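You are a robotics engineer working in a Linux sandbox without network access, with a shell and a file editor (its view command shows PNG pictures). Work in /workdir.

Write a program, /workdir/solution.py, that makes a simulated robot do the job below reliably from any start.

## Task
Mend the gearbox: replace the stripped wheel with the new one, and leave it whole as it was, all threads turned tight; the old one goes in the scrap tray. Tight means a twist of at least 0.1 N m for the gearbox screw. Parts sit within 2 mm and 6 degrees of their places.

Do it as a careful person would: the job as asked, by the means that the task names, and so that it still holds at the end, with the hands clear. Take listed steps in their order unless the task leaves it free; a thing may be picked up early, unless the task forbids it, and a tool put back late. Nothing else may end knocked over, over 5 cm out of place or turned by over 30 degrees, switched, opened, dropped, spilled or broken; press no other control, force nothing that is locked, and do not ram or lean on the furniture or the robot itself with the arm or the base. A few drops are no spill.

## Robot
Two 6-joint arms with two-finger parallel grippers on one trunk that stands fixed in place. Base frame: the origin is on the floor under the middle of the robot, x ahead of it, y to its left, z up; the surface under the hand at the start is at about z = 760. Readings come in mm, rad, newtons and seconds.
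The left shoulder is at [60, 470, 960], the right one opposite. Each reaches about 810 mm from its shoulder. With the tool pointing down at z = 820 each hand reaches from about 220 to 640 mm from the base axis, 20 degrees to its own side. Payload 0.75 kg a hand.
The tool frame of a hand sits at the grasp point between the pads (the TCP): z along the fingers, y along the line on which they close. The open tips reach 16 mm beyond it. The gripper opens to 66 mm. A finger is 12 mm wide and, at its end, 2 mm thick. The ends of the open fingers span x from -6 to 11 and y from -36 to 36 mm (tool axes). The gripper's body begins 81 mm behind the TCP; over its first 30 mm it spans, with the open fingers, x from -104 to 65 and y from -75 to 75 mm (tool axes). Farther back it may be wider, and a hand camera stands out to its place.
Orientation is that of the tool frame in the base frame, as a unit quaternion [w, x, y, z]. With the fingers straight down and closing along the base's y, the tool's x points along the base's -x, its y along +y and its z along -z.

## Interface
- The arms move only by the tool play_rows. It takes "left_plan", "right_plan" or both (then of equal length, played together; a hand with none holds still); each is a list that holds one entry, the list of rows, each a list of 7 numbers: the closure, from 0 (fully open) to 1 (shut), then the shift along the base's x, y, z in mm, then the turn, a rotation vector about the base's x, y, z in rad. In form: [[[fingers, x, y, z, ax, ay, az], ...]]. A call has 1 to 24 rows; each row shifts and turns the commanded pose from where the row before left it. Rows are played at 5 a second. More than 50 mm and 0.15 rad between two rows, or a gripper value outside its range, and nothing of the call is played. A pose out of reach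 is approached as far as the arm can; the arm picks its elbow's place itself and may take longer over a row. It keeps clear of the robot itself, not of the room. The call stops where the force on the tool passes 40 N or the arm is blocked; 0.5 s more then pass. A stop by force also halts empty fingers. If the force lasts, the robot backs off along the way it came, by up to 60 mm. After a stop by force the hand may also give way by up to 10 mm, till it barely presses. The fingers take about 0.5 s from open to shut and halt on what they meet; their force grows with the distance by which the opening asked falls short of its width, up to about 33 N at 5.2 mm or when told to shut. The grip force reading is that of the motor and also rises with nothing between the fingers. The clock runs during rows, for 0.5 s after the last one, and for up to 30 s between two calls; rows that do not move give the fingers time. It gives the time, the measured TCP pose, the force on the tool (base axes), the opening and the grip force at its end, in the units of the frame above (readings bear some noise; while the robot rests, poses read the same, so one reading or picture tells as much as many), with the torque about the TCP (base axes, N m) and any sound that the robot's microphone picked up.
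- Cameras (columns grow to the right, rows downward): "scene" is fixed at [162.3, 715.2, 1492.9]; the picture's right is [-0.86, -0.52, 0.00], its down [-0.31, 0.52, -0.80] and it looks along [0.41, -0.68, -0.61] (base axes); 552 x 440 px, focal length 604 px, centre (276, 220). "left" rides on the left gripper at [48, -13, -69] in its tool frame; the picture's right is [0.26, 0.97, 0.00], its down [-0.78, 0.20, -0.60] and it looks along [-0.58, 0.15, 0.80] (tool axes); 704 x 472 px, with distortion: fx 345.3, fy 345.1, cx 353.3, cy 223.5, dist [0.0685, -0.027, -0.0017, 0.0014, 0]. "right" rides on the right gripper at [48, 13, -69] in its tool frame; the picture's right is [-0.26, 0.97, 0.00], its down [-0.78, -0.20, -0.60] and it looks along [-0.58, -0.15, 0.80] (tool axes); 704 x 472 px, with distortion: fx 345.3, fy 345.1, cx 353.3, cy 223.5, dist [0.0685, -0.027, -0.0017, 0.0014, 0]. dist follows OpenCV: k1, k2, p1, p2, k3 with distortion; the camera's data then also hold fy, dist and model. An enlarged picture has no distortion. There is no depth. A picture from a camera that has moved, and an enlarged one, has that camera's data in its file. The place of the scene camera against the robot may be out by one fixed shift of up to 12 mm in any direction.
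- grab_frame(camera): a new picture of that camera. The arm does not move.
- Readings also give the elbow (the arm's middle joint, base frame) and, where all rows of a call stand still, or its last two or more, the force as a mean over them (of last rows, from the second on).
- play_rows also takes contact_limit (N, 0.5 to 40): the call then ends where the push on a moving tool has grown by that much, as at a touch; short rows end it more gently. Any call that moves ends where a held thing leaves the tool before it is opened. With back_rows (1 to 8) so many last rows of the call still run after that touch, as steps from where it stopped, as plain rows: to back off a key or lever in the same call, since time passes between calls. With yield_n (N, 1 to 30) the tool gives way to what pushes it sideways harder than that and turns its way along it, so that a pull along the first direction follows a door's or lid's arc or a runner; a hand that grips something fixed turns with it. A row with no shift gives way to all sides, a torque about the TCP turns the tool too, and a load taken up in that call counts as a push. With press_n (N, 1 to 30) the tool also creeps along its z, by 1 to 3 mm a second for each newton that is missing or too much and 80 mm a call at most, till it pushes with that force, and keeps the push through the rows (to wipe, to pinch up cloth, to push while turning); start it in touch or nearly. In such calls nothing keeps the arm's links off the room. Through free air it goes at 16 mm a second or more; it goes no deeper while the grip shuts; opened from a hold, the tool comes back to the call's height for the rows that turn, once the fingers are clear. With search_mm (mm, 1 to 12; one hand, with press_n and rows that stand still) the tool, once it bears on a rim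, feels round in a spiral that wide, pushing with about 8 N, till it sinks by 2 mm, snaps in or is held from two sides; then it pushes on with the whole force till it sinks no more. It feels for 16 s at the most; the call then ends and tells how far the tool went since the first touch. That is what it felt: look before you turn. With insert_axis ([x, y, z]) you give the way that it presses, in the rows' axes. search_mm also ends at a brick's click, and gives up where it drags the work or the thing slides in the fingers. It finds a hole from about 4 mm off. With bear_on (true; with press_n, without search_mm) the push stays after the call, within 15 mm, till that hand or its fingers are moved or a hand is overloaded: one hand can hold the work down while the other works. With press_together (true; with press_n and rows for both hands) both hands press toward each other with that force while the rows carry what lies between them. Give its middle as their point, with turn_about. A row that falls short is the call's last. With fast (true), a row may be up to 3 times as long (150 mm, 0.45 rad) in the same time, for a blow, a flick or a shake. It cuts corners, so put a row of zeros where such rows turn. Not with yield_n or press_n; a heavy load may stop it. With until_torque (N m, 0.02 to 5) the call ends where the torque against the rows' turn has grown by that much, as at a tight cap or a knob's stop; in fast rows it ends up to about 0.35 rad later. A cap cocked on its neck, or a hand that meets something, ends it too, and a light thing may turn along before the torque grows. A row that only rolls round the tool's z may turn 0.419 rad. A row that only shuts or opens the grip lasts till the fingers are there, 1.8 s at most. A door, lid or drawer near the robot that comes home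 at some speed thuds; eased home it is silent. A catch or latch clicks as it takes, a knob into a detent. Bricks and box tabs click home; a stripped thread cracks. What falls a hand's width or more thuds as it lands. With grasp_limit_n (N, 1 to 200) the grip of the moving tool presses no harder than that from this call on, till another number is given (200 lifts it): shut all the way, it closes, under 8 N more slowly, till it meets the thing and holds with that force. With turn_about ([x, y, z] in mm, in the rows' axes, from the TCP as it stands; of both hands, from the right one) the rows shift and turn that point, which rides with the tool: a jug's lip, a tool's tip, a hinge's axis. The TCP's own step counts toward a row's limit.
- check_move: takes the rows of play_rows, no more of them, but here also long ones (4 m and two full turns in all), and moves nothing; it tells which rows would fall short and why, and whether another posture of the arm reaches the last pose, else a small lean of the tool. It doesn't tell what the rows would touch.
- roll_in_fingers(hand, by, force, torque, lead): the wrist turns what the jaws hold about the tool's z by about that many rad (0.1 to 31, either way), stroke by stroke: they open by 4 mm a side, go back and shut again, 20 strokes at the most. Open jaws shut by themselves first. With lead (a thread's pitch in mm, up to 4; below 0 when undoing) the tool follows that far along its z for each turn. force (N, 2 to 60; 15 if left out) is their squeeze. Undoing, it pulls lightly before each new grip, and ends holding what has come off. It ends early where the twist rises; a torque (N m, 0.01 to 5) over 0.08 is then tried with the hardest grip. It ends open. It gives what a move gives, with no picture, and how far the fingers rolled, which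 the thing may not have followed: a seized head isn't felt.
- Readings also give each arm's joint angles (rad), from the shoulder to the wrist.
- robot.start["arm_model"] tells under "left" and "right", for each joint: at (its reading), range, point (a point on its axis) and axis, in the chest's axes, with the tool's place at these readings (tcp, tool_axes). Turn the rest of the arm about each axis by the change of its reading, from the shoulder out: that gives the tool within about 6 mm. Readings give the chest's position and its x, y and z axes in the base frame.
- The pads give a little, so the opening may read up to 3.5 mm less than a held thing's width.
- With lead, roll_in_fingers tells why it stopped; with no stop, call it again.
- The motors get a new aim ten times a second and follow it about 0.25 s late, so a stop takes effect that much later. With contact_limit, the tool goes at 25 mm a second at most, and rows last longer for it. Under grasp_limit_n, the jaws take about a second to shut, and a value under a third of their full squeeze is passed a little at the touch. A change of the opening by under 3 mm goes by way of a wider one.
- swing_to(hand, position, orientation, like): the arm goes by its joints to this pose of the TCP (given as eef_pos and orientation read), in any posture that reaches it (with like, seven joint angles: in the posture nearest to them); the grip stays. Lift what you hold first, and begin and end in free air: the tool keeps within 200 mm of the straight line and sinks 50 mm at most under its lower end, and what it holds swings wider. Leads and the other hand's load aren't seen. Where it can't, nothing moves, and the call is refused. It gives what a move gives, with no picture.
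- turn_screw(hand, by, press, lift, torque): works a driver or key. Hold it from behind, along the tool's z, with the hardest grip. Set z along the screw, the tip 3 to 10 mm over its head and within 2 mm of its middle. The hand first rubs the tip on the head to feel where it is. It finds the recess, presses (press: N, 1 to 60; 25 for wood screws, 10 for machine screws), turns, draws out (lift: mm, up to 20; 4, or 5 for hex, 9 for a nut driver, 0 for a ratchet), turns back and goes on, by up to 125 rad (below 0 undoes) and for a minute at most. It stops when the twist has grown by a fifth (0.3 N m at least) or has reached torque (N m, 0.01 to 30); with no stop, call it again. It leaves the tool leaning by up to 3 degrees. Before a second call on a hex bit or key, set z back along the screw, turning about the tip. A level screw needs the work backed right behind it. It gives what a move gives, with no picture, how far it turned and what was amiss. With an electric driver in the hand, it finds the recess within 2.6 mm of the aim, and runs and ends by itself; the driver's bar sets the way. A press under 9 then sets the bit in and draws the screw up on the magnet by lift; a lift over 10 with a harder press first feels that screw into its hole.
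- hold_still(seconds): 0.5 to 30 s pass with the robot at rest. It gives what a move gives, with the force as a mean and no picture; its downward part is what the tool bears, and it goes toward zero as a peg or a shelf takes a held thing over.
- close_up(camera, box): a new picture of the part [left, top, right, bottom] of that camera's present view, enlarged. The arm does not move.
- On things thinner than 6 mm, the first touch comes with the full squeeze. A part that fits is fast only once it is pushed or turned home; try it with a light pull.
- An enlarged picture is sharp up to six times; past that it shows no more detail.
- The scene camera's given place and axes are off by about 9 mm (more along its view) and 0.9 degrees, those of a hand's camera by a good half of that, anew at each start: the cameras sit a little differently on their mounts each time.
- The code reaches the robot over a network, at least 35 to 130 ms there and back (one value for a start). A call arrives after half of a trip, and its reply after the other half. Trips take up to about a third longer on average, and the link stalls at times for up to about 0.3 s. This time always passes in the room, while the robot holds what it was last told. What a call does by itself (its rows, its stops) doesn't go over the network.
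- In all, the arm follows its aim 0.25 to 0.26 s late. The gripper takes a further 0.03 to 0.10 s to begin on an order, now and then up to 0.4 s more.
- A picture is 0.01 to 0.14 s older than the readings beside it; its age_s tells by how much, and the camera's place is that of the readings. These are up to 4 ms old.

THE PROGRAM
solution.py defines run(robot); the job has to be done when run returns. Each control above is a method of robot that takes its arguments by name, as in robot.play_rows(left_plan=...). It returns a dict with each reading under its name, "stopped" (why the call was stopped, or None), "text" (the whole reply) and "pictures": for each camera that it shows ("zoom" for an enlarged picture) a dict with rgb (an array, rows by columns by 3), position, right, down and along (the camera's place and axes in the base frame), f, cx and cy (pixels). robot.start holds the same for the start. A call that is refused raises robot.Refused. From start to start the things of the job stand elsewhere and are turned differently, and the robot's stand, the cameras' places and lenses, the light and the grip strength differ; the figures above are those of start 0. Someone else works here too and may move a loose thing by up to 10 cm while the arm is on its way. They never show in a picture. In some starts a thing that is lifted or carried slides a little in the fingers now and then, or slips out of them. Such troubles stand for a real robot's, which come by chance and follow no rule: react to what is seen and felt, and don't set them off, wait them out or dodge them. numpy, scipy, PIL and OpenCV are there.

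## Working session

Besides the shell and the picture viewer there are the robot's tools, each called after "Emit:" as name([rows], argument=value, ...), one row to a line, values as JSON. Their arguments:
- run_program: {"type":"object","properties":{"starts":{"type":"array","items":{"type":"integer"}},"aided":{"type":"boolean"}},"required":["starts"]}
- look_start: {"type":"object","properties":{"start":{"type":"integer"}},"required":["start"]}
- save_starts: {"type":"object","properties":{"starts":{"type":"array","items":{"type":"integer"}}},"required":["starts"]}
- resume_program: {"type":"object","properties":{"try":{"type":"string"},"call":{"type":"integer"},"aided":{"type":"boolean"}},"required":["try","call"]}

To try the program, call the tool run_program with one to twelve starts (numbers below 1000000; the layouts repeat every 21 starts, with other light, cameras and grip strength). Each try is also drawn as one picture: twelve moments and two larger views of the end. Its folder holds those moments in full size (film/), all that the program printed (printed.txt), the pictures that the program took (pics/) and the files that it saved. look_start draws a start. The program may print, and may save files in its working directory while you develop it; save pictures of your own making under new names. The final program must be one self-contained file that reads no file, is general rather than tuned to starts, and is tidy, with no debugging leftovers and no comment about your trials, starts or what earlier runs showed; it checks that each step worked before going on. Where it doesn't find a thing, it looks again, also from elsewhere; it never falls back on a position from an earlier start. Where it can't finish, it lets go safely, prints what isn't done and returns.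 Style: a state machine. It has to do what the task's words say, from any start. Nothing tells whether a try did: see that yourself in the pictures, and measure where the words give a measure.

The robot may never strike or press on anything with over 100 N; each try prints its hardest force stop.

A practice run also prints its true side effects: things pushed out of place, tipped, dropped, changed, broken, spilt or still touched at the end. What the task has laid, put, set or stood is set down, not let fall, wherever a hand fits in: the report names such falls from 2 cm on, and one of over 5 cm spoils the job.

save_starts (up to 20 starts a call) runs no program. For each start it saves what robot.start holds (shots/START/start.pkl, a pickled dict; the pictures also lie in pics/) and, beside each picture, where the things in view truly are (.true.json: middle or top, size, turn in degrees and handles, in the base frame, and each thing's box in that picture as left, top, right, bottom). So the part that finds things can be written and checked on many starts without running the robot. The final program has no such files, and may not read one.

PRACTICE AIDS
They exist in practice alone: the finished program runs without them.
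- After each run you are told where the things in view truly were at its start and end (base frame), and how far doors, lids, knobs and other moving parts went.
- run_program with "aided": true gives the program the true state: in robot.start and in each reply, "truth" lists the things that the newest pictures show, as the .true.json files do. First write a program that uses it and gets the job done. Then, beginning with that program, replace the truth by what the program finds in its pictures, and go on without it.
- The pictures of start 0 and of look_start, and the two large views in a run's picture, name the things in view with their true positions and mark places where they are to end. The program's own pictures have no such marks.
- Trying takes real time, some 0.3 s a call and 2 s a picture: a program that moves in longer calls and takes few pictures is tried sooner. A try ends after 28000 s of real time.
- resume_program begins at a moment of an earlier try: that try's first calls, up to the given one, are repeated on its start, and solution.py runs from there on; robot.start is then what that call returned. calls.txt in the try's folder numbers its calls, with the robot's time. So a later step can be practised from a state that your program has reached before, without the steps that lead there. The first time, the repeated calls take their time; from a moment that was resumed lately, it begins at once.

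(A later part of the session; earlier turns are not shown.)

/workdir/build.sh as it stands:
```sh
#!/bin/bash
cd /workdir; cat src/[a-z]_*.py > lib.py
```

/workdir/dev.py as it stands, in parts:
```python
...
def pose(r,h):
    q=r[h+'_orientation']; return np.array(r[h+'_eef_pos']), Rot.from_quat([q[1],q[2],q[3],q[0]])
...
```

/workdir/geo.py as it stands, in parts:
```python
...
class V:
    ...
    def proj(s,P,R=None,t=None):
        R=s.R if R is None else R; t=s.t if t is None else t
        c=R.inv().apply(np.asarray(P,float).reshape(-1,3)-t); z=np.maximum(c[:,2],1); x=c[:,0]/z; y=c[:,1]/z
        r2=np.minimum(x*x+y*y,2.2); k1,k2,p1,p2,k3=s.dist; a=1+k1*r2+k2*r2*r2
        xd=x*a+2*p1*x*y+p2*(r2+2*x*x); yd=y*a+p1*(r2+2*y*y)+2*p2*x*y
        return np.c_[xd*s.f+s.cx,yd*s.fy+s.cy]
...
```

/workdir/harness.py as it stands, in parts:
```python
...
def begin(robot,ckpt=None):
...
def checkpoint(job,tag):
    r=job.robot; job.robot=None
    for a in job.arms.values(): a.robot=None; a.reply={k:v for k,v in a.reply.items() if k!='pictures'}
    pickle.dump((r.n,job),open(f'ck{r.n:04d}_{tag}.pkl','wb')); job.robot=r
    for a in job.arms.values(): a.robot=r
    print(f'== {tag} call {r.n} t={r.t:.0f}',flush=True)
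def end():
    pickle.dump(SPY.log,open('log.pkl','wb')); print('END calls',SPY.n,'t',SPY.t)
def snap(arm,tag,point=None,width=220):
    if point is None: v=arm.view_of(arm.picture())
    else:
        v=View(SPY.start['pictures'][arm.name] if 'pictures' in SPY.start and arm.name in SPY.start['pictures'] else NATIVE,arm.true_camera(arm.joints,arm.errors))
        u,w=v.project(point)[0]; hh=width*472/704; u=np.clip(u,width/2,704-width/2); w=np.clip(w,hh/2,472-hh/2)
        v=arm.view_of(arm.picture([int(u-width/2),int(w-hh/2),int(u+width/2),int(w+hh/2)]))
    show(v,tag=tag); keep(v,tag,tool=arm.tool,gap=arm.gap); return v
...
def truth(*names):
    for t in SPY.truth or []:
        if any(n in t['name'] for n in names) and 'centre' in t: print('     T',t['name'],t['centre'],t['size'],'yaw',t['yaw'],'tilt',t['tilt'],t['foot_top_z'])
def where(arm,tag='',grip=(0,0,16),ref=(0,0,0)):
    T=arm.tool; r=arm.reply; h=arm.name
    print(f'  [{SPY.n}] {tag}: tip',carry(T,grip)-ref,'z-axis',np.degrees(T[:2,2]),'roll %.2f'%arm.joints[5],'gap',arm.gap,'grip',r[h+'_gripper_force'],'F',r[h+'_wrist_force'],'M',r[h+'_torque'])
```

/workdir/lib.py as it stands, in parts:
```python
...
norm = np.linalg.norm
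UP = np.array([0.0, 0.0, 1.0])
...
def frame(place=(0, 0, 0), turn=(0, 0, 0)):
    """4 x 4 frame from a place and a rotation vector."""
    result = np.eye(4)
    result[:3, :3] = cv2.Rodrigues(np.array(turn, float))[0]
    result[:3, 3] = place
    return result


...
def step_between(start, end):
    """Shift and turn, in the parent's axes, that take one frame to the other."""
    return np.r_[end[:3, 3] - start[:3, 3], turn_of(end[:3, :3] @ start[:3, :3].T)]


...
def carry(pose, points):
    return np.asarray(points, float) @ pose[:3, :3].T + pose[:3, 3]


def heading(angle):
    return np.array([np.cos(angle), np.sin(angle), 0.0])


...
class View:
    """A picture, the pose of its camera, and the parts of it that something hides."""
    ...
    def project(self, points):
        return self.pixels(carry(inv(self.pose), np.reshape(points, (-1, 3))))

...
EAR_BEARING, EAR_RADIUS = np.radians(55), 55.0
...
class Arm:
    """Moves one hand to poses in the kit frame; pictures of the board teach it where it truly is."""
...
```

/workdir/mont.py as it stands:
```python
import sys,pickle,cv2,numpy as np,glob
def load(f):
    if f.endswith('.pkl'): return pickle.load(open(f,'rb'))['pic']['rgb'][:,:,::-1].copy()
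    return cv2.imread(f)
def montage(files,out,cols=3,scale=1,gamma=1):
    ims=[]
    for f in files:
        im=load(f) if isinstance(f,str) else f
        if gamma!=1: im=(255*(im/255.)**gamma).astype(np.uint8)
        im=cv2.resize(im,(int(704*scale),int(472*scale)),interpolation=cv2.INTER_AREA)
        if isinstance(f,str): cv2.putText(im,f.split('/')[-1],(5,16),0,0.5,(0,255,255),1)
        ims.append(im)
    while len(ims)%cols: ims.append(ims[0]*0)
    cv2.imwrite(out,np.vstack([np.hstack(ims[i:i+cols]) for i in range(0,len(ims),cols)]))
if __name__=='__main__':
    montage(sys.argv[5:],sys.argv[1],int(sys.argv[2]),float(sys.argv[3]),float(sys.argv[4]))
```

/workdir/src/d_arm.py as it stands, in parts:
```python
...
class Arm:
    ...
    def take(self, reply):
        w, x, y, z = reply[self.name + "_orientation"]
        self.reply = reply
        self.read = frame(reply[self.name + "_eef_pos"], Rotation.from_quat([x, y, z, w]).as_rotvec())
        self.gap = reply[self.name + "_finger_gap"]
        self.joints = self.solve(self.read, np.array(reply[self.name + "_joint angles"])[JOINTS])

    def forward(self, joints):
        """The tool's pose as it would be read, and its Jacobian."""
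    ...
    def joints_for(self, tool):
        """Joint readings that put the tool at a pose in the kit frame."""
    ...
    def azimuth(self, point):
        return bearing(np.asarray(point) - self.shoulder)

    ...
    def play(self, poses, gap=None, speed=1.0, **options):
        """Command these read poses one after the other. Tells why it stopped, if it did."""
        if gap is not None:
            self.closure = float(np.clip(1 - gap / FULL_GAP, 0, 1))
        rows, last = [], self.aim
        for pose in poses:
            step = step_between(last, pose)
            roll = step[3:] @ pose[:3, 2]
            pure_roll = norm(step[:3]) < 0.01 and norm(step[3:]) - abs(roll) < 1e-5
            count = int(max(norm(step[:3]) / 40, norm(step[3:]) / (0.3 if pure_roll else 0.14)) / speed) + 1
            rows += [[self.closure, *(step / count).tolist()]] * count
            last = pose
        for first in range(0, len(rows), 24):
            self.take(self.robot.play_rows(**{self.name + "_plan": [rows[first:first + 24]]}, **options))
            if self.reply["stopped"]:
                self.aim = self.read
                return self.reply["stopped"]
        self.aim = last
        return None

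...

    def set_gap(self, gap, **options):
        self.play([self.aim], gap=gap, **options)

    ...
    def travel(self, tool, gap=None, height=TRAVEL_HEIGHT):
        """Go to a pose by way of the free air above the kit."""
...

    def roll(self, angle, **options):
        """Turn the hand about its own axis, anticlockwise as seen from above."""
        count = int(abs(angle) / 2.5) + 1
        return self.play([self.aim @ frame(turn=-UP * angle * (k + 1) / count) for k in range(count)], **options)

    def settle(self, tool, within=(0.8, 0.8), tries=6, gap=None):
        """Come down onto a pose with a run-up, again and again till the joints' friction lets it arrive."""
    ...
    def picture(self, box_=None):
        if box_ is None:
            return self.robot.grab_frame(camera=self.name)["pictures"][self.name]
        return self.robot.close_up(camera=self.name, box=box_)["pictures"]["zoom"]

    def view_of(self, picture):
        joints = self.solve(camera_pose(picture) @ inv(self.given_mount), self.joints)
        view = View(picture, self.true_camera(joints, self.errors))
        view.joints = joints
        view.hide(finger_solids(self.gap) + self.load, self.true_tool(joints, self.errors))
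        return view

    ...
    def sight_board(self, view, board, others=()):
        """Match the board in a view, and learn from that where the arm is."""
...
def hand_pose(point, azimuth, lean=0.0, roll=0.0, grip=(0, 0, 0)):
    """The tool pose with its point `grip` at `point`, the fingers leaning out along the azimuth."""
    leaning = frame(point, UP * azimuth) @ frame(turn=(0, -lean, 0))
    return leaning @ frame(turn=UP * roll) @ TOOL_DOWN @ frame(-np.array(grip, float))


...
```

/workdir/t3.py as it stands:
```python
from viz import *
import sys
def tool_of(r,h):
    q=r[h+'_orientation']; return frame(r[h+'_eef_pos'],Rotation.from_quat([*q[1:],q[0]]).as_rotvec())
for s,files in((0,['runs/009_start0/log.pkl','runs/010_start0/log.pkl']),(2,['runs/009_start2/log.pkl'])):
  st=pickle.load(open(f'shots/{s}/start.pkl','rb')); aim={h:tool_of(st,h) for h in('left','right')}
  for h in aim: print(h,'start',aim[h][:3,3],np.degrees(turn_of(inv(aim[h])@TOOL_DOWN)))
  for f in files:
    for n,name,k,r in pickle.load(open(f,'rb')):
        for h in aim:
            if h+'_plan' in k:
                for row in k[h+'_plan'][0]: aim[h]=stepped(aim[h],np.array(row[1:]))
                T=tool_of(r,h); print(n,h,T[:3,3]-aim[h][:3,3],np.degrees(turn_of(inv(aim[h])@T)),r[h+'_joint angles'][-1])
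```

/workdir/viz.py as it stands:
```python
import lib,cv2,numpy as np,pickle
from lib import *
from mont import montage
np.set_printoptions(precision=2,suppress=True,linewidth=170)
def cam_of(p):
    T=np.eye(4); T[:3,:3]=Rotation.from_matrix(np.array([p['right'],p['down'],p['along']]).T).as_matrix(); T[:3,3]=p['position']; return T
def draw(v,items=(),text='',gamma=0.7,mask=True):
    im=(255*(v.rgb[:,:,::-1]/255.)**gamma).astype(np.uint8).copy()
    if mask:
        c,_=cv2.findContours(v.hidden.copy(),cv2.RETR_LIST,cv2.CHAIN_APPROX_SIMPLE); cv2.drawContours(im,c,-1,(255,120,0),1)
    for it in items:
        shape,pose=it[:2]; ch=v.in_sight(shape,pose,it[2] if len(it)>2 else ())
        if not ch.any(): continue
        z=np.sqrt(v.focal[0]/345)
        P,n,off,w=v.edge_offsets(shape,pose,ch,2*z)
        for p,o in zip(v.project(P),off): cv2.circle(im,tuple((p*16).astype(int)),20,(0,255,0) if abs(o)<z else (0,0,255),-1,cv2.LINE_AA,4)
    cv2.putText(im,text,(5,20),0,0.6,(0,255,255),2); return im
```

View /workdir/v/a.png

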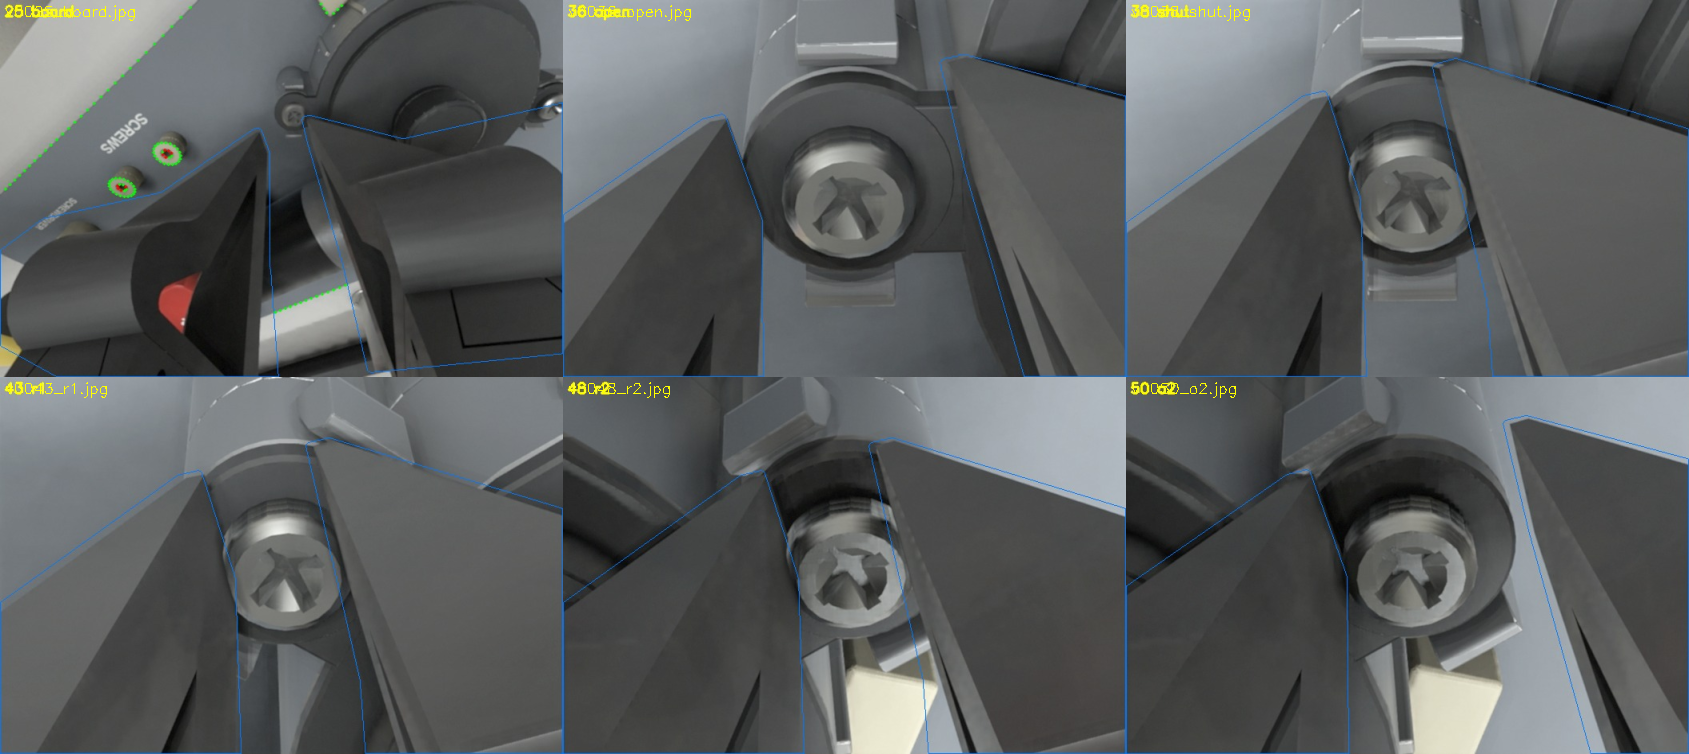

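```bash
cd /workdir; python3 - <<'E'
s=open('src/d_arm.py').read()
s=s.replace('''    def set_gap(''','''    def swing_to(self, tool):
        """Go to a pose in free air by an absolute order, after which the commanded pose is known."""
        joints = self.joints_for(tool)
        self.aim = self.forward(joints)[0]
        x, y, z, w = Rotation.from_matrix(self.aim[:3, :3]).as_quat().tolist()
        self.take(self.robot.swing_to(hand=self.name, position=self.aim[:3, 3].tolist(), orientation=[w, x, y, z],
                                      like=np.insert(joints, 2, 0).tolist()))

    def set_gap(''')
s=s.replace('''    def roll(self, angle, **options):
        """Turn the hand about its own axis, anticlockwise as seen from above."""
        count = int(abs(angle) / 2.5) + 1
        return self.play([self.aim @ frame(turn=-UP * angle * (k + 1) / count) for k in range(count)], **options)
''','''    def roll(self, angle, rise=0.0, **options):
        """Turn the hand about its own axis, anticlockwise as seen from above."""
        count = int(abs(angle) / 0.3) + 1
        return self.play([self.aim @ frame(-UP * rise * share, -UP * angle * share)
                          for share in (np.arange(count) + 1) / count], **options)
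''')
s=s.replace("pure_roll = norm(step[:3]) < 0.01 and norm(step[3:]) - abs(roll) < 1e-5","pure_roll = norm(step[:3]) < 1 and norm(step[3:]) - abs(roll) < 1e-5")
open('src/d_arm.py','w').write(s)
E
./build.sh
cat > solution.py <<'E'
import sys; sys.path.insert(0,'/workdir')
from harness import *
def run(robot):
    job=begin(robot,'/workdir/runs/009_start0/ck0023_located.pkl'); a=job.arms['right']
    S=-55*heading(EAR_BEARING); az=a.azimuth(S)
    P=lambda z,roll:hand_pose(S+UP*z,az,0,roll,grip=(0.5,0,16))
    a.swing_to(P(170,0)); print(step_between(a.aim,a.read)); where(a,'swung',ref=S)
    for ang in(1.5,-1.5,-1.5):
        a.roll(ang); where(a,'free roll',ref=S)
    try: a.roll(0.6,rise=0.3); print('rise ok')
    except robot.Refused as e: print('refused',e)
    a.travel(P(70,-1.7),gap=16); v=a.view_of(a.picture()); a.sight_board(v,job.board)
    m=a.settle(P(44,-1.7),(0.7,0.6),10); where(a,'settled',ref=S)
    checkpoint(job,'atA')
    for k in range(8):
        a.set_gap(0); where(a,'shut',ref=S)
        a.roll(3.4); where(a,'rolled',ref=S)
        a.set_gap(14.5); where(a,'open',ref=S)
        a.roll(-3.4); where(a,'back',ref=S); snap(a,'s%d'%k,S+UP*45,150); truth('gearbox screw')
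    checkpoint(job,'turned')
    end()
E
```

```text
(no output)
```

Emit:
resume_program(try="009_start0", call=23, aided=true)

```text
start 0: the program ran to its end; ended at 156 s after 57 calls; force stops 0; side effects: gb cover is still touched; picture: runs/011_start0/film.png
truly, at the start (base frame, mm): wheel middle [479.0, 178.0, 786.0], turned 69.0 degrees; gearbox cover middle [405.0, -10.0, 824.0], turned -125.0 degrees; gearbox screw middle [437.0, 35.0, 812.0], turned -90.0 degrees; gearbox screw middle [374.0, -55.0, 812.0], turned -90.0 degrees; scrap top [500.0, -280.0, 776.0], turned -90.0 degrees; yellow stubby screwdriver middle [375.0, -261.0, 820.0], turned 96.0 degrees; spare wiper motor middle [423.0, -69.0, 802.0], turned -90.0 degrees; gearbox kit board middle [445.0, -30.0, 784.0], turned -90.0 degrees; scrap tray middle [500.0, -280.0, 785.0], turned -90.0 degrees; red motor switch middle [638.0, -260.0, 878.0], turned to 12.0 degrees (shut -12.0, open 12.0); black switch box middle [638.0, -260.0, 865.0], turned -90.0 degrees
truly, at the end (base frame, mm): wheel middle [479.0, 179.0, 786.0], turned 69.0 degrees; gearbox cover middle [406.0, -9.0, 824.0], turned -126.0 degrees; gearbox screw middle [438.0, 35.0, 812.0], turned -91.0 degrees; gearbox screw middle [374.0, -54.0, 812.0], turned 117.0 degrees; scrap top [500.0, -280.0, 776.0], turned -90.0 degrees; spare wiper motor middle [424.0, -69.0, 802.0], turned -91.0 degrees; gearbox kit board middle [445.0, -30.0, 784.0], turned -90.0 degrees; yellow stubby screwdriver middle [375.0, -261.0, 820.0], turned 96.0 degrees; scrap tray middle [500.0, -280.0, 785.0], turned -90.0 degrees; red battery lead middle [693.0, -100.0, 880.0]; black switch box middle [638.0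, -260.0, 865.0], turned -90.0 degrees; red motor switch middle [638.0, -260.0, 878.0], turned to 12.0 degrees (shut -12.0, open 12.0); red crocodile clip middle [759.0, -128.0, 963.0], turned -85.0 degrees; lead battery middle [793.0, -131.0, 908.0], turned -85.0 degrees; red supply lead middle [650.0, -400.0, 861.0]; black battery lead middle [751.0, -277.0, 895.0]
truly, parts that move: red motor switch turns from -12 (shut) to 12 (open) degrees: 12 at the start, 12 to 12 on the way, 12 at the end
 -0.21]
  [64] back: tip [-6.71  4.88 42.79] z-axis [-0.27  0.56] roll 1.71 gap 15.3 grip 1.6 F [-5.0, -3.8, 6.1] M [0.15, -0.21, 0.14]
     T gearbox screw [438.0, 35.0, 812.0] [11.0, 11.0, 15.0] yaw -91.0 tilt 0 [804.0, 819.0]
     T gearbox screw [374.0, -54.0, 812.0] [11.0, 11.0, 15.0] yaw 103.0 tilt 0 [804.0, 820.0]
  [66] shut: tip [-7.91  4.82 42.8 ] z-axis [-0.34  0.36] roll 1.73 gap 0.0 grip 22.9 F [2.0, 3.4, 10.9] M [-0.08, 0.16, 0.07]
  [67] rolled: tip [-9.29 -2.57 43.01] z-axis [-1.3  -1.17] roll -1.65 gap 0.0 grip 22.6 F [-4.0, -4.3, 16.1] M [0.01, -0.14, -0.26]
  [68] open: tip [-12.2   -7.81  43.28] z-axis [-1.93 -2.19] roll -1.66 gap 11.4 grip 0.0 F [-8.8, -12.6, 21.2] M [-0.07, -0.12, -0.21]
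  [69] back: tip [-6.09  3.65 42.82] z-axis [-0.33  0.1 ] roll 1.72 gap 15.0 grip 0.0 F [-2.1, -2.3, 8.0] M [-0.04, -0.16, 0.17]
     T gearbox screw [438.0, 35.0, 812.0] [11.0, 11.0, 15.0] yaw -91.0 tilt 0 [804.0, 819.0]
     T gearbox screw [374.0, -54.0, 812.0] [11.0, 11.0, 15.0] yaw 98.0 tilt 0 [804.0, 820.0]
  [71] shut: tip [-6.31  5.15 42.99] z-axis [-0.3   0.46] roll 1.72 gap 0.0 grip 25.6 F [2.2, 2.6, 9.0] M [-0.01, -0.03, 0.11]
  [72] rolled: tip [-9.86 -2.21 42.87] z-axis [-1.46 -0.9 ] roll -1.66 gap 0.0 grip 25.7 F [-8.7, -9.8, 14.7] M [0.05, -0.15, -0.22]
  [73] open: tip [-12.77  -7.67  43.36] z-axis [-2.13 -2.02] roll -1.66 gap 11.4 grip 0.0 F [-9.0, -12.2, 20.4] M [-0.05, -0.14, -0.26]
  [74] back: tip [-7.04  5.59 42.87] z-axis [-0.37  0.6 ] roll 1.71 gap 15.5 grip 1.4 F [-3.8, -3.0, 5.6] M [0.17, -0.12, 0.1]
     T gearbox screw [438.0, 35.0, 812.0] [11.0, 11.0, 15.0] yaw -91.0 tilt 0 [804.0, 819.0]
     T gearbox screw [374.0, -54.0, 812.0] [11.0, 11.0, 15.0] yaw 118.0 tilt 0 [805.0, 820.0]
  [76] shut: tip [-7.15  5.03 42.99] z-axis [-0.45  0.4 ] roll 1.72 gap 0.0 grip 22.9 F [-4.1, -3.9, 7.3] M [0.16, -0.1, 0.11]
  [77] rolled: tip [-9.92 -1.81 42.88] z-axis [-1.35 -0.93] roll -1.66 gap 0.0 grip 23.4 F [-2.8, -4.5, 16.8] M [0.05, -0.11, -0.24]
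  [78] open: tip [-13.13  -7.28  43.26] z-axis [-2.01 -2.06] roll -1.67 gap 11.1 grip 0.0 F [-8.7, -11.1, 21.0] M [-0.14, -0.17, -0.25]
  [79] back: tip [-6.36  3.37 42.83] z-axis [-0.18  0.16] roll 1.72 gap 15.4 grip 1.5 F [-4.7, -5.7, 7.2] M [0.06, -0.18, 0.16]
     T gearbox screw [438.0, 35.0, 812.0] [11.0, 11.0, 15.0] yaw -91.0 tilt 0 [804.0, 819.0]
     T gearbox screw [374.0, -54.0, 812.0] [11.0, 11.0, 15.0] yaw 117.0 tilt 0 [805.0, 820.0]
== turned call 80 t=156
END calls 80 t 155.8
```

```bash
cd /workdir; head -32 runs/011_start0/printed.txt | cut -c1-220; python3 t3.py >/dev/null; python3 - <<'E'
import pickle
L=pickle.load(open('runs/011_start0/log.pkl','rb')); print(L[0][2]); print(L[0][3]['text'][:1500])
E
python3 mont.py v/a.png 3 0.8 1 $(ls runs/011_start0/v*.jpg | head -6)
```

```text
  [24] swing_to: 
[ -2.82  -3.35 -10.18  -0.02   0.02   0.  ]
  [24] swung: tip [ -2.77  -3.4  159.87] z-axis [-0.91 -1.13] roll 0.02 gap 65.7 grip 0.1 F [-8.9, -11.1, -2.9] M [0.06, 0.03, 0.1]
  [25] free roll: tip [ -1.74  -2.52 160.09] z-axis [-0.8  -1.27] roll -1.47 gap 65.7 grip 0.0 F [-6.1, -8.0, -1.3] M [0.09, 0.0, -0.12]
  [26] free roll: tip [ -1.74  -1.86 160.17] z-axis [-0.8  -1.09] roll 0.01 gap 65.7 grip 0.0 F [-0.3, 0.1, 1.5] M [-0.07, -0.01, 0.1]
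  [27] free roll: tip [ -1.21  -1.3  160.05] z-axis [-0.66 -0.88] roll 1.51 gap 65.7 grip 0.0 F [3.9, 3.9, 2.0] M [-0.09, 0.09, 0.11]
rise ok
  [30] board right True n=34 share=1.00 dev=1.3 tip-innov [ 1.02 -0.11  0.09] resid [ 0.54 -0.16  0.11]
  [40] settled: tip [-0.07 -0.88 42.98] z-axis [-0.17 -0.1 ] roll 1.72 gap 15.9 grip 0.0 F [6.1, 5.2, 10.3] M [-0.05, 0.04, 0.13]
== atA call 40 t=92
  [41] shut: tip [-0.16 -0.62 43.07] z-axis [-0.08  0.11] roll 1.72 gap 10.0 grip 32.9 F [6.7, 4.7, 10.3] M [-0.22, -0.03, 0.15]
  [42] rolled: tip [ 0.16 -1.14 43.29] z-axis [-0.03  0.01] roll -1.66 gap 9.9 grip 32.9 F [-2.4, -4.6, 7.1] M [0.15, -0.04, -0.12]
  [43] open: tip [-0.87 -1.2  43.09] z-axis [-0.2  -0.18] roll -1.66 gap 14.7 grip 0.1 F [-4.0, -6.3, 8.7] M [0.03, -0.07, -0.12]
  [44] back: tip [-6.32  4.22 42.8 ] z-axis [-0.35  0.35] roll 1.72 gap 14.4 grip 0.0 F [3.8, 5.0, 10.3] M [-0.13, -0.01, 0.2]
     T gearbox screw [437.0, 35.0, 812.0] [11.0, 11.0, 15.0] yaw -90.0 tilt 0 [804.0, 819.0]
     T gearbox screw [373.0, -55.0, 812.0] [11.0, 11.0, 15.0] yaw 103.0 tilt 0 [804.0, 820.0]
  [46] shut: tip [-6.65  4.52 42.89] z-axis [-0.45  0.39] roll 1.72 gap 0.0 grip 23.6 F [1.9, 2.7, 10.6] M [-0.18, 0.04, 0.12]
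  [47] rolled: tip [-9.82 -2.27 42.79] z-axis [-1.41 -1.15] roll -1.66 gap 0.0 grip 23.1 F [-5.9, -6.9, 15.2] M [0.06, -0.11, -0.28]
  [48] open: tip [-12.73  -7.84  43.28] z-axis [-2.07 -2.28] roll -1.66 gap 11.0 grip 0.0 F [-9.6, -12.4, 20.5] M [-0.11, -0.1, -0.2]
  [49] back: tip [-6.08  4.34 42.9 ] z-axis [-0.21  0.41] roll 1.71 gap 15.4 grip 1.3 F [-2.9, -2.8, 6.4] M [-0.03, -0.12, 0.14]
     T gearbox screw [438.0, 35.0, 812.0] [11.0, 11.0, 15.0] yaw -91.0 tilt 0 [804.0, 819.0]
     T gearbox screw [374.0, -54.0, 812.0] [11.0, 11.0, 15.0] yaw 94.0 tilt 0 [804.0, 820.0]
  [51] shut: tip [-7.15  4.42 42.89] z-axis [-0.45  0.4 ] roll 1.72 gap 0.0 grip 24.5 F [-1.3, -1.5, 8.1] M [0.0, -0.15, 0.1]
  [52] rolled: tip [-9.42 -2.57 43.2 ] z-axis [-1.41 -1.15] roll -1.66 gap 0.0 grip 24.0 F [-4.7, -5.3, 16.7] M [0.01, -0.15, -0.27]
  [53] open: tip [-12.43  -7.81  43.38] z-axis [-2.04 -2.16] roll -1.66 gap 11.1 grip 0.0 F [-10.1, -11.9, 20.3] M [-0.08, -0.14, -0.26]
  [54] back: tip [-6.31  5.08 42.69] z-axis [-0.27  0.56] roll 1.72 gap 15.0 grip 0.3 F [-1.8, -0.7, 7.7] M [0.21, -0.07, 0.09]
     T gearbox screw [438.0, 35.0, 812.0] [11.0, 11.0, 15.0] yaw -91.0 tilt 0 [804.0, 819.0]
     T gearbox screw [374.0, -54.0, 812.0] [11.0, 11.0, 15.0] yaw 111.0 tilt 0 [805.0, 820.0]
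  [56] shut: tip [-6.92  4.42 42.8 ] z-axis [-0.34  0.36] roll 1.73 gap 0.1 grip 23.4 F [-3.2, -2.9, 7.6] M [0.14, -0.04, 0.11]
  [57] rolled: tip [-9.42 -2.07 42.99] z-axis [-1.41 -1.14] roll -1.65 gap 0.1 grip 23.6 F [-6.0, -6.8, 15.0] M [0.03, -0.09, -0.28]
  [58] open: tip [-12.57  -7.7   43.27] z-axis [-2.16 -2.13] roll -1.66 gap 11.1 grip 0.1 F [-9.2, -12.4, 21.1] M [-0.13, -0.18, -0.23]
  [59] back: tip [-6.08  5.05 42.9 ] z-axis [-0.19  0.42] roll 1.72 gap 15.3 grip 0.4 F [-2.3, -1.8, 6.4] M [0.17, -0.09, 0.09]
{'hand': 'right', 'position': [372.0158699889553, -54.15256890457351, 959.7836856073488], 'orientation': [-0.0025804707542702106, -0.43016238051486116, 0.9025816212851249, 0.017322946596632326], 'like': [0.9143038734413541, 0.5976511393193633, 0.0, 1.0237186442276902, 0.033313166197294235, 1.5099960242565393, 0.02219206385619568]}
time_s: 71.2
left_eef_pos: [288.1, 402.5, 1042.5]
left_orientation: [-0.013, 0.168, 0.986, -0.003]
left_wrist_force: [5.4, -2.5, 1.6]
left_torque: [0.02, -0.12, -0.07]
left_finger_gap: 66.0
left_gripper_force: 0.2
left_joint angles: [0.281, -0.382, 0.0, 2.014, 0.009, 1.536, -0.058]
left_elbow: [5.5, 486.3, 1261.9]
right_eef_pos: [369.2, -57.5, 949.6]
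right_orientation: [-0.014, -0.431, 0.902, 0.012]
right_wrist_force: [-8.9, -11.1, -2.9]
right_torque: [0.06, 0.03, 0.1]
right_finger_gap: 65.7
right_gripper_force: 0.1
right_joint angles: [0.915, 0.604, 0.0, 1.045, 0.033, 1.506, 0.019]
right_elbow: [190.8, -294.5, 1171.1]
chest position: [-0.0, 0.1, 960.1]
chest axes: [[1.0, 0.0, 0.0], [0.0, 1.0, 0.0], [0.0, 0.0, 1.0]]
```

View /workdir/v/a.png

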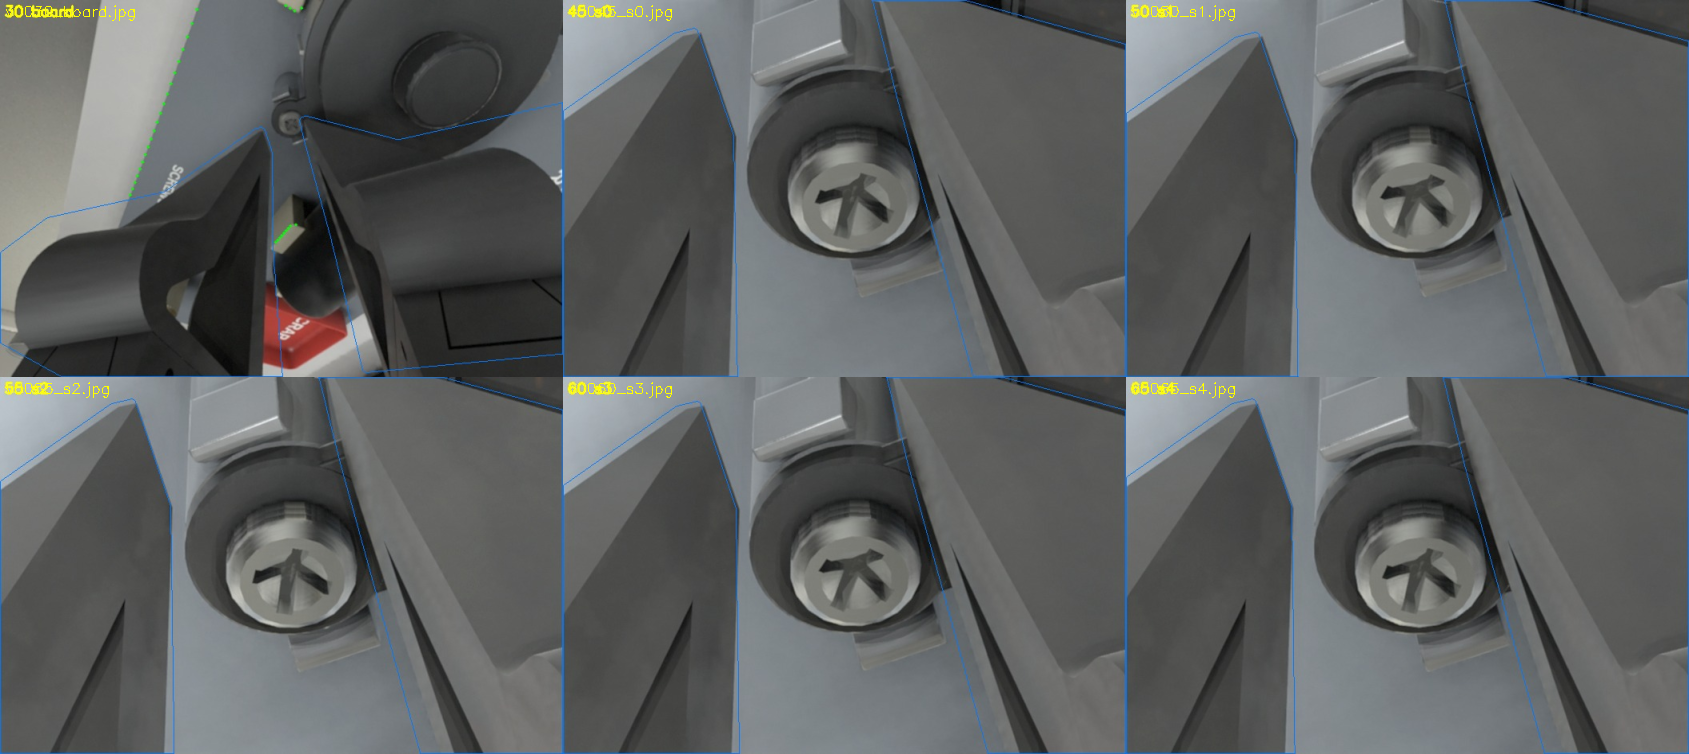

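```bash
cd /workdir; cat > t4.py <<'E'
from viz import *
import sys
n,job=pickle.load(open('runs/011_start0/ck0040_atA.pkl','rb')); a=job.arms['right']; S=-55*heading(EAR_BEARING)
for f in('runs/010_start0/log.pkl','runs/011_start0/log.pkl'):
  for n,name,k,r in pickle.load(open(f,'rb')):
    if name=='play_rows' and 25<n<41:
        a.take(r); g=a.joints_for(hand_pose(S+UP*44,a.azimuth(S),0,-1.7 if '011' in f else -1.3,grip=(.5,0,16))); print(n,len(k['right_plan'][0]),carry(a.tool,(0,0,16))-S,(a.joints-g)*1e3,r['right_wrist_force'],np.sum(k['right_plan'][0],0)[1:4])
E
python3 t4.py
cat >> viz.py <<'E'
def kload(f):
    d=pickle.load(open(f,'rb')); v=View.__new__(View); v.__dict__.update(d); v.rgb=v.rgb.astype(np.float32); v.gray=v.rgb.mean(2)
    v.hidden=np.unpackbits(v.hidden)[:v.gray.size].reshape(v.gray.shape); return v
def ray(v,uv):
    K=np.array([[v.focal[0],0,v.centre[0]],[0,v.focal[1],v.centre[1]],[0,0,1]]); n=cv2.undistortPoints(np.array(uv,float).reshape(-1,1,2),K,np.array(v.distortion,float)).reshape(-1,2)
    return np.c_[n,np.ones(len(n))]@v.pose[:3,:3].T
def back(v,uv,z):
    r=ray(v,uv); return v.pose[:3,3]+r*((z-v.pose[2,3])/r[:,2])[:,None]
def lines(im,v,P,col=(0,0,255),closed=True):
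    cv2.polylines(im,[(v.project(np.array(P,float))*16).astype(np.int32)],closed,col,1,cv2.LINE_AA,4)
def ring(c,r): return np.array([np.array(c,float)+r*heading(a) for a in np.arange(60)*np.pi/30])
E
python3 - <<'E'
from geo import *
import viz
from lib import heading,UP
M,pieces,intr,PO=pickle.load(open('ba4.pkl','rb')); ims=[]
for n in(43,46,22,47):
    v=V('runs/006_start0/snap%03d.pkl'%n); base={43:42,46:45,22:21,47:45}[n]; w,t=PO['runs/006_start0/snap%03d.pkl'%base]; v.R=Rot.from_rotvec(w); v.t=t-[0,0,772]; v.cx-=.5; v.cy-=.5
    im=(255*(v.bgr/255.)**0.6).astype(np.uint8).copy(); S=55*heading(np.radians(55))*(1 if n==22 else -1); rad=heading(np.radians(55)); tan=heading(np.radians(145))
    L=lambda P,c:cv2.polylines(im,[(v.proj(np.array(P))*16).astype(np.int32)],True,c,1,cv2.LINE_AA,4)
    L(viz.ring(S+47*UP,4.5),(0,0,255)); L(viz.ring(S+42*UP,8.5),(0,255,0)); L(viz.ring(S+42*UP,5.5),(0,255,255))
    for s in(-1,1): L([S+43*UP+s*tan*a+rad*b for a,b in((10.6,-4),(10.6,4),(12.3,4),(12.3,-4))],(255,0,255))
    ims.append(im)
from mont import montage; montage(ims,'v/a.png',2,1.1)
E
```

```text
26 3 [ 1.23 -3.24 43.04] [ -1.16  -8.52  19.47  -9.34 -15.28   2.01] [4.8, 3.7, 9.7] [ -4.71  -1.08 -33.88]
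27 3 [ 1.03 -1.7  43.  ] [-2.79  1.89  0.13  0.38  2.56 -0.68] [3.7, 0.1, 8.4] [0.16 2.49 1.06]
28 3 [ 1.6  -0.97 43.1 ] [-1.67  2.31 -1.06 -2.57 -0.2  -2.78] [2.1, 1.0, 9.3] [0.12 0.53 0.63]
29 3 [ 0.63 -0.54 42.88] [-1.55  1.8   0.71  2.33 -1.45 -6.57] [0.1, -1.1, 5.6] [-0.18  0.12  0.59]
30 3 [ 1.64 -1.1  42.92] [-0.75  2.9  -1.52 -5.5   0.47  3.61] [4.9, 4.7, 7.1] [ 0.36 -0.12  0.7 ]
31 3 [ 0.26 -0.41 43.15] [ -2.71   1.06   1.13   7.24  -1.01 -13.55] [1.4, 1.3, 5.4] [-0.18  0.18  0.71]
32 3 [ 0.87 -0.97 43.19] [-1.29  1.3   0.51 -0.62  0.12 -3.17] [4.0, 4.0, 5.8] [ 0.54 -0.19  0.51]
33 3 [ 0.83 -0.94 43.18] [-2.32  0.62  1.84  2.31 -1.49 -1.04] [2.6, 1.5, 4.6] [0.24 0.11 0.52]
34 3 [-0.28 -0.74 43.31] [ 2.24  1.4  -0.15 -4.49  3.41 -8.27] [2.8, 1.5, 2.7] [0.23 0.11 0.52]
35 3 [ 0.64  0.47 43.87] [-0.38  3.13 -5.38  2.26  3.3  -7.16] [0.1, 1.5, 3.8] [ 0.96 -0.06  0.46]
37 1 [-0.66  0.03 43.75] [-0.76  2.69 -4.12  7.11  6.92 -7.41] [0.5, 0.1, 6.5] [0. 0. 0.]
39 1 [-0.62 -0.07 43.76] [  -0.03    1.75   -2.41    4.78    5.22 -147.94] [2.2, 1.6, 7.3] [0. 0. 0.]
40 1 [-0.65 -0.17 43.86] [  -0.69    2.03   -3.26    6.32    6.89 -292.1 ] [0.1, 0.7, 6.7] [0. 0. 0.]
26 6 [ -1.53  -1.92 160.17] [    0.77  -101.22  -218.53    -2.18   344.42 -1713.17] [-0.3, 0.1, 1.5] [0. 0. 0.]
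27 6 [ -1.    -1.36 160.05] [   0.24 -102.19 -216.53   -1.24  338.15 -208.59] [3.9, 3.9, 2.0] [0. 0. 0.]
28 3 [ -1.63  -1.92 159.97] [   0.7  -101.46 -217.43   -1.47  343.15 -789.07] [-3.6, -4.9, 0.0] [ 0.01 -0.01  0.3 ]
29 8 [-1.21 -1.33 65.26] [  1.08 -25.27 -29.25  -0.12  67.96  -8.16] [1.1, 1.7, 3.6] [   0.65    0.05 -100.43]
31 3 [ 2.88 -2.89 42.92] [-5.78  1.65  0.88 -2.78 -0.19 -7.11] [3.8, -0.2, 14.6] [ -4.58  -0.89 -33.93]
32 3 [ 1.65 -2.64 42.92] [-3.95  2.84 -1.36 -1.85  5.04  3.39] [1.1, -4.1, 11.9] [-2.52  2.46  1.11]
33 3 [ 0.99 -2.02 42.92] [-1.62  1.41  1.31 -3.37  1.43 -2.7 ] [2.5, -1.3, 14.0] [-0.8   1.3   0.67]
34 3 [-0.26  0.25 42.87] [ 0.92  2.97 -1.48  1.94 -0.23 -4.06] [1.6, -1.1, 11.9] [-0.38  0.95  0.67]
35 3 [-0.26  0.05 42.87] [ 0.68  2.47 -0.55  1.96 -0.57 -8.8 ] [5.4, 2.8, 13.7] [ 0.35 -0.36  0.67]
36 3 [-0.16  0.69 42.86] [ 1.06  2.98 -1.47  2.49 -2.13 -6.81] [6.0, 3.8, 13.0] [ 0.35 -0.24  0.67]
37 3 [ 0.08 -0.37 43.11] [ 2.91  0.03  3.14 -6.52 -4.03  2.98] [1.7, -0.6, 9.7] [ 0.3  -0.6   0.67]
38 3 [-1.16  0.25 42.97] [ 2.31  0.91  2.02  1.92 -1.74 -0.89] [2.0, -0.6, 9.9] [0.23 0.01 0.56]
39 3 [-0.51 -1.01 42.98] [-0.54  2.09 -0.19  2.89  3.73 -2.17] [4.6, 3.5, 11.8] [ 0.89 -0.36  0.61]
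40 3 [-0.07 -0.88 42.98] [-0.49  1.56  0.77  1.4   0.91 -5.26] [6.1, 5.2, 10.3] [0.47 0.36 0.61]
```

View /workdir/v/a.png

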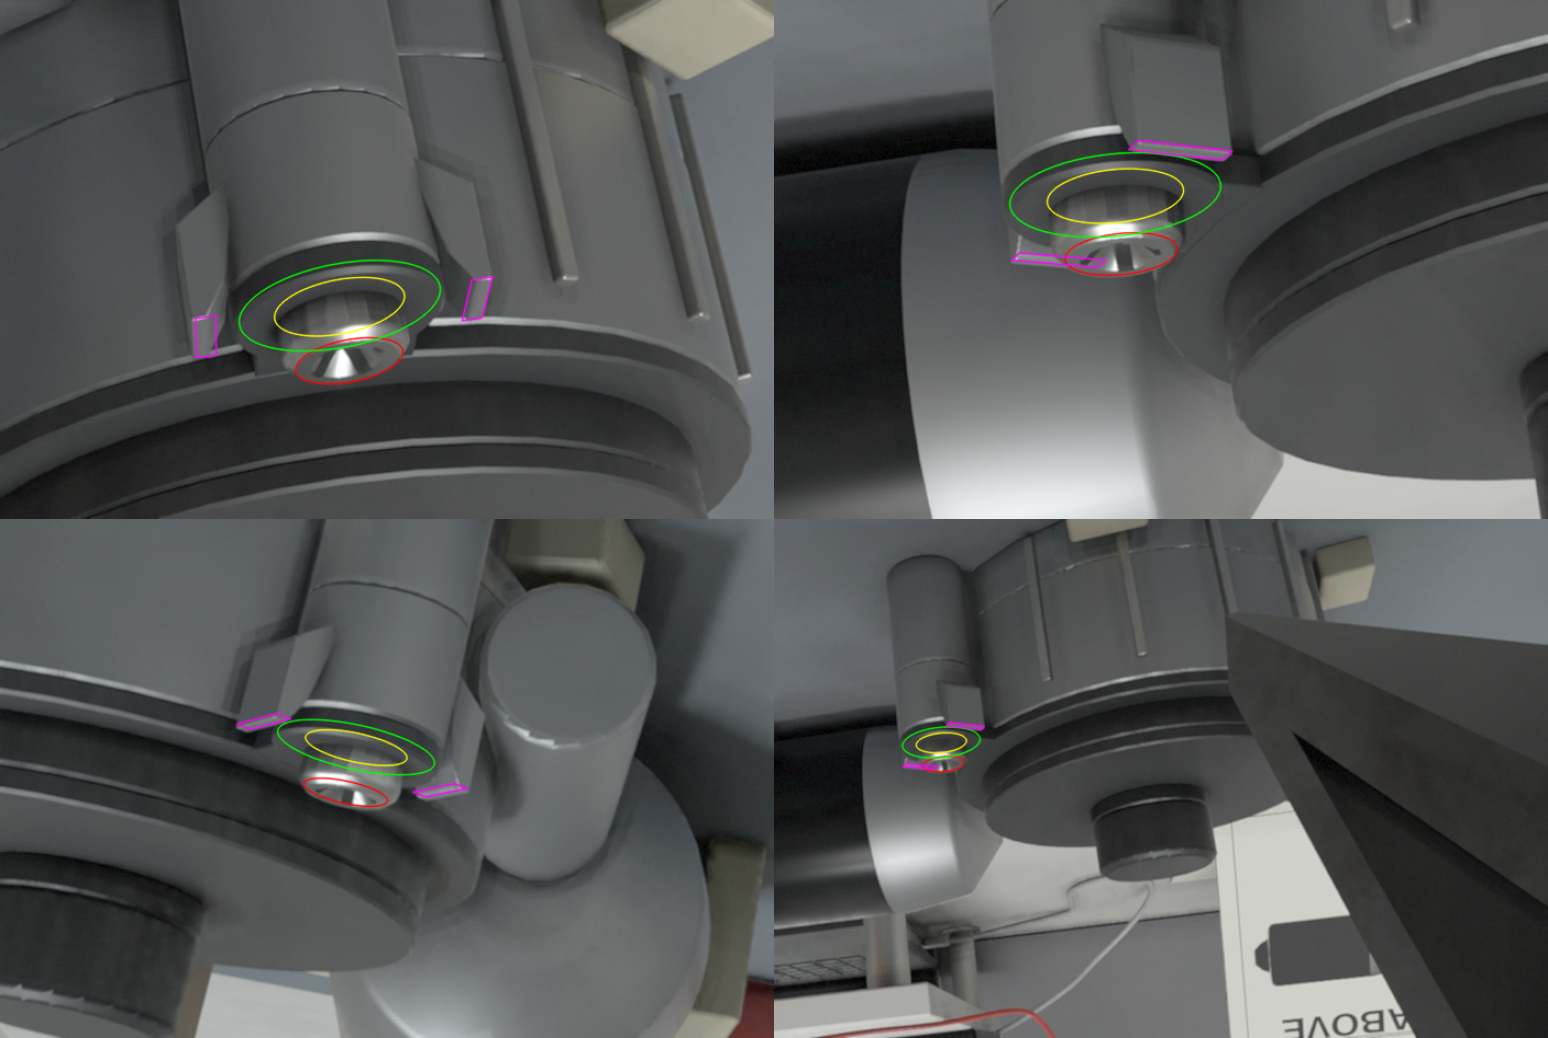

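```bash
cd /workdir; cat > t4.py <<'E'
from viz import *
import sys
np.set_printoptions(precision=3)
class R: pass
for run,s in(('007_start0',0),('007_start1',1),('007_start3',3),('008_start0',0),('008_start1',1)):
    d=pickle.load(open(f'runs/{run}/log.pkl','rb')); r=R(); r.start=pickle.load(open(f'shots/{s}/start.pkl','rb'))
    for h in('right','left'):
        a=Arm(r,h); X=[];Y=[]
        for e in d[1]:
            rr=e[-1]; a.take(rr); J=a.forward(a.joints)[1]; w=np.r_[np.array(rr[h+'_wrist_force'])/1000,rr[h+'_torque']]
            X.append(e[1][h]-a.joints); Y.append(-J.T@w)
        X=np.array(X);Y=np.array(Y); out=[]
        for j in range(6):
            k,b=np.polyfit(X[:,j],Y[:,j],1); out.append('k%5.1f b%5.1f s%.2f (%.1f..%.1f)'%(k,-b/k*1e3,np.std(Y[:,j]-k*X[:,j]-b),*np.percentile(Y[:,j],[3,97])))
        print(run,h[0],' | '.join(out))
E
python3 t4.py
```

```text
007_start0 r k 43.8 b  9.5 s0.19 (-0.4..0.5) | k 41.5 b  7.4 s0.86 (-1.9..1.5) | k244.2 b -5.5 s0.87 (-3.2..2.9) | k 17.8 b-20.4 s0.15 (-0.3..0.2) | k-80.2 b-10.3 s1.13 (-1.8..2.0) | k 15.3 b 18.0 s0.08 (-0.2..0.2)
007_start0 l k 55.8 b  5.9 s0.28 (-0.5..0.7) | k 30.6 b  1.4 s1.53 (-2.6..2.1) | k207.8 b-22.6 s1.98 (-4.3..3.6) | k 26.7 b-19.4 s0.13 (-0.2..0.3) | k 69.6 b -1.6 s1.89 (-3.5..3.4) | k 14.1 b  9.8 s0.05 (-0.1..0.1)
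007_start1 r k 48.5 b  7.7 s0.22 (-0.5..0.5) | k 29.9 b 14.3 s0.87 (-2.0..1.3) | k205.2 b-14.7 s1.24 (-3.2..2.9) | k 26.5 b-17.8 s0.15 (-0.3..0.3) | k-82.6 b -0.1 s1.13 (-1.8..2.0) | k 15.0 b 17.1 s0.08 (-0.2..0.2)
007_start1 l k 61.9 b  7.4 s0.26 (-0.5..0.9) | k 14.6 b 20.4 s1.42 (-2.4..1.9) | k 20.2 b-41.6 s2.52 (-3.9..4.3) | k 17.5 b-20.0 s0.16 (-0.3..0.4) | k115.9 b  1.9 s1.91 (-3.0..3.9) | k 13.3 b  9.1 s0.05 (-0.1..0.1)
007_start3 r k 46.3 b 10.2 s0.24 (-0.6..0.6) | k 30.9 b 15.5 s1.06 (-2.1..1.9) | k263.7 b -3.9 s1.19 (-3.4..3.3) | k 14.2 b-23.6 s0.15 (-0.3..0.3) | k-62.1 b-13.1 s1.35 (-1.9..2.2) | k 10.5 b 22.1 s0.07 (-0.1..0.1)
007_start3 l k 44.5 b  5.0 s0.27 (-0.6..0.6) | k -7.5 b-51.4 s1.55 (-2.7..1.8) | k104.8 b-36.1 s2.67 (-4.7..4.6) | k 22.6 b-13.6 s0.14 (-0.3..0.3) | k136.7 b 18.5 s2.15 (-3.8..4.2) | k 13.8 b  5.2 s0.05 (-0.1..0.1)
008_start0 r k -4.7 b 56.0 s0.26 (-0.3..0.6) | k 64.2 b-13.4 s0.29 (0.7..1.9) | k-21.1 b 55.6 s0.41 (0.3..1.9) | k  7.2 b-45.9 s0.11 (-0.0..0.4) | k 17.4 b-22.6 s0.27 (-0.2..1.0) | k  2.9 b-20.3 s0.04 (0.0..0.2)
008_start0 l k 29.3 b  3.4 s0.32 (-0.3..0.8) | k 28.4 b-38.9 s0.89 (-0.5..2.4) | k 34.7 b-47.1 s1.34 (-2.1..2.5) | k -1.3 b120.2 s0.11 (-0.0..0.4) | k 57.5 b  0.9 s0.98 (-2.0..1.6) | k  5.4 b -1.3 s0.03 (0.0..0.1)
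008_start1 r k 15.3 b -5.2 s0.22 (-0.1..0.7) | k 11.9 b-92.8 s0.36 (0.4..1.8) | k 19.6 b-67.4 s0.63 (-0.3..1.8) | k  3.0 b-85.2 s0.10 (0.1..0.4) | k 17.8 b -8.1 s0.40 (-0.4..1.0) | k  3.7 b-14.5 s0.04 (0.0..0.2)
008_start1 l k 22.8 b  5.7 s0.31 (-0.5..0.8) | k  6.1 b-180.1 s0.97 (-1.1..2.3) | k-10.1 b 60.8 s1.62 (-3.0..2.9) | k 20.6 b-26.2 s0.12 (-0.1..0.4) | k 55.2 b  0.9 s1.21 (-2.6..2.4) | k  6.5 b -4.6 s0.03 (0.1..0.2)
```

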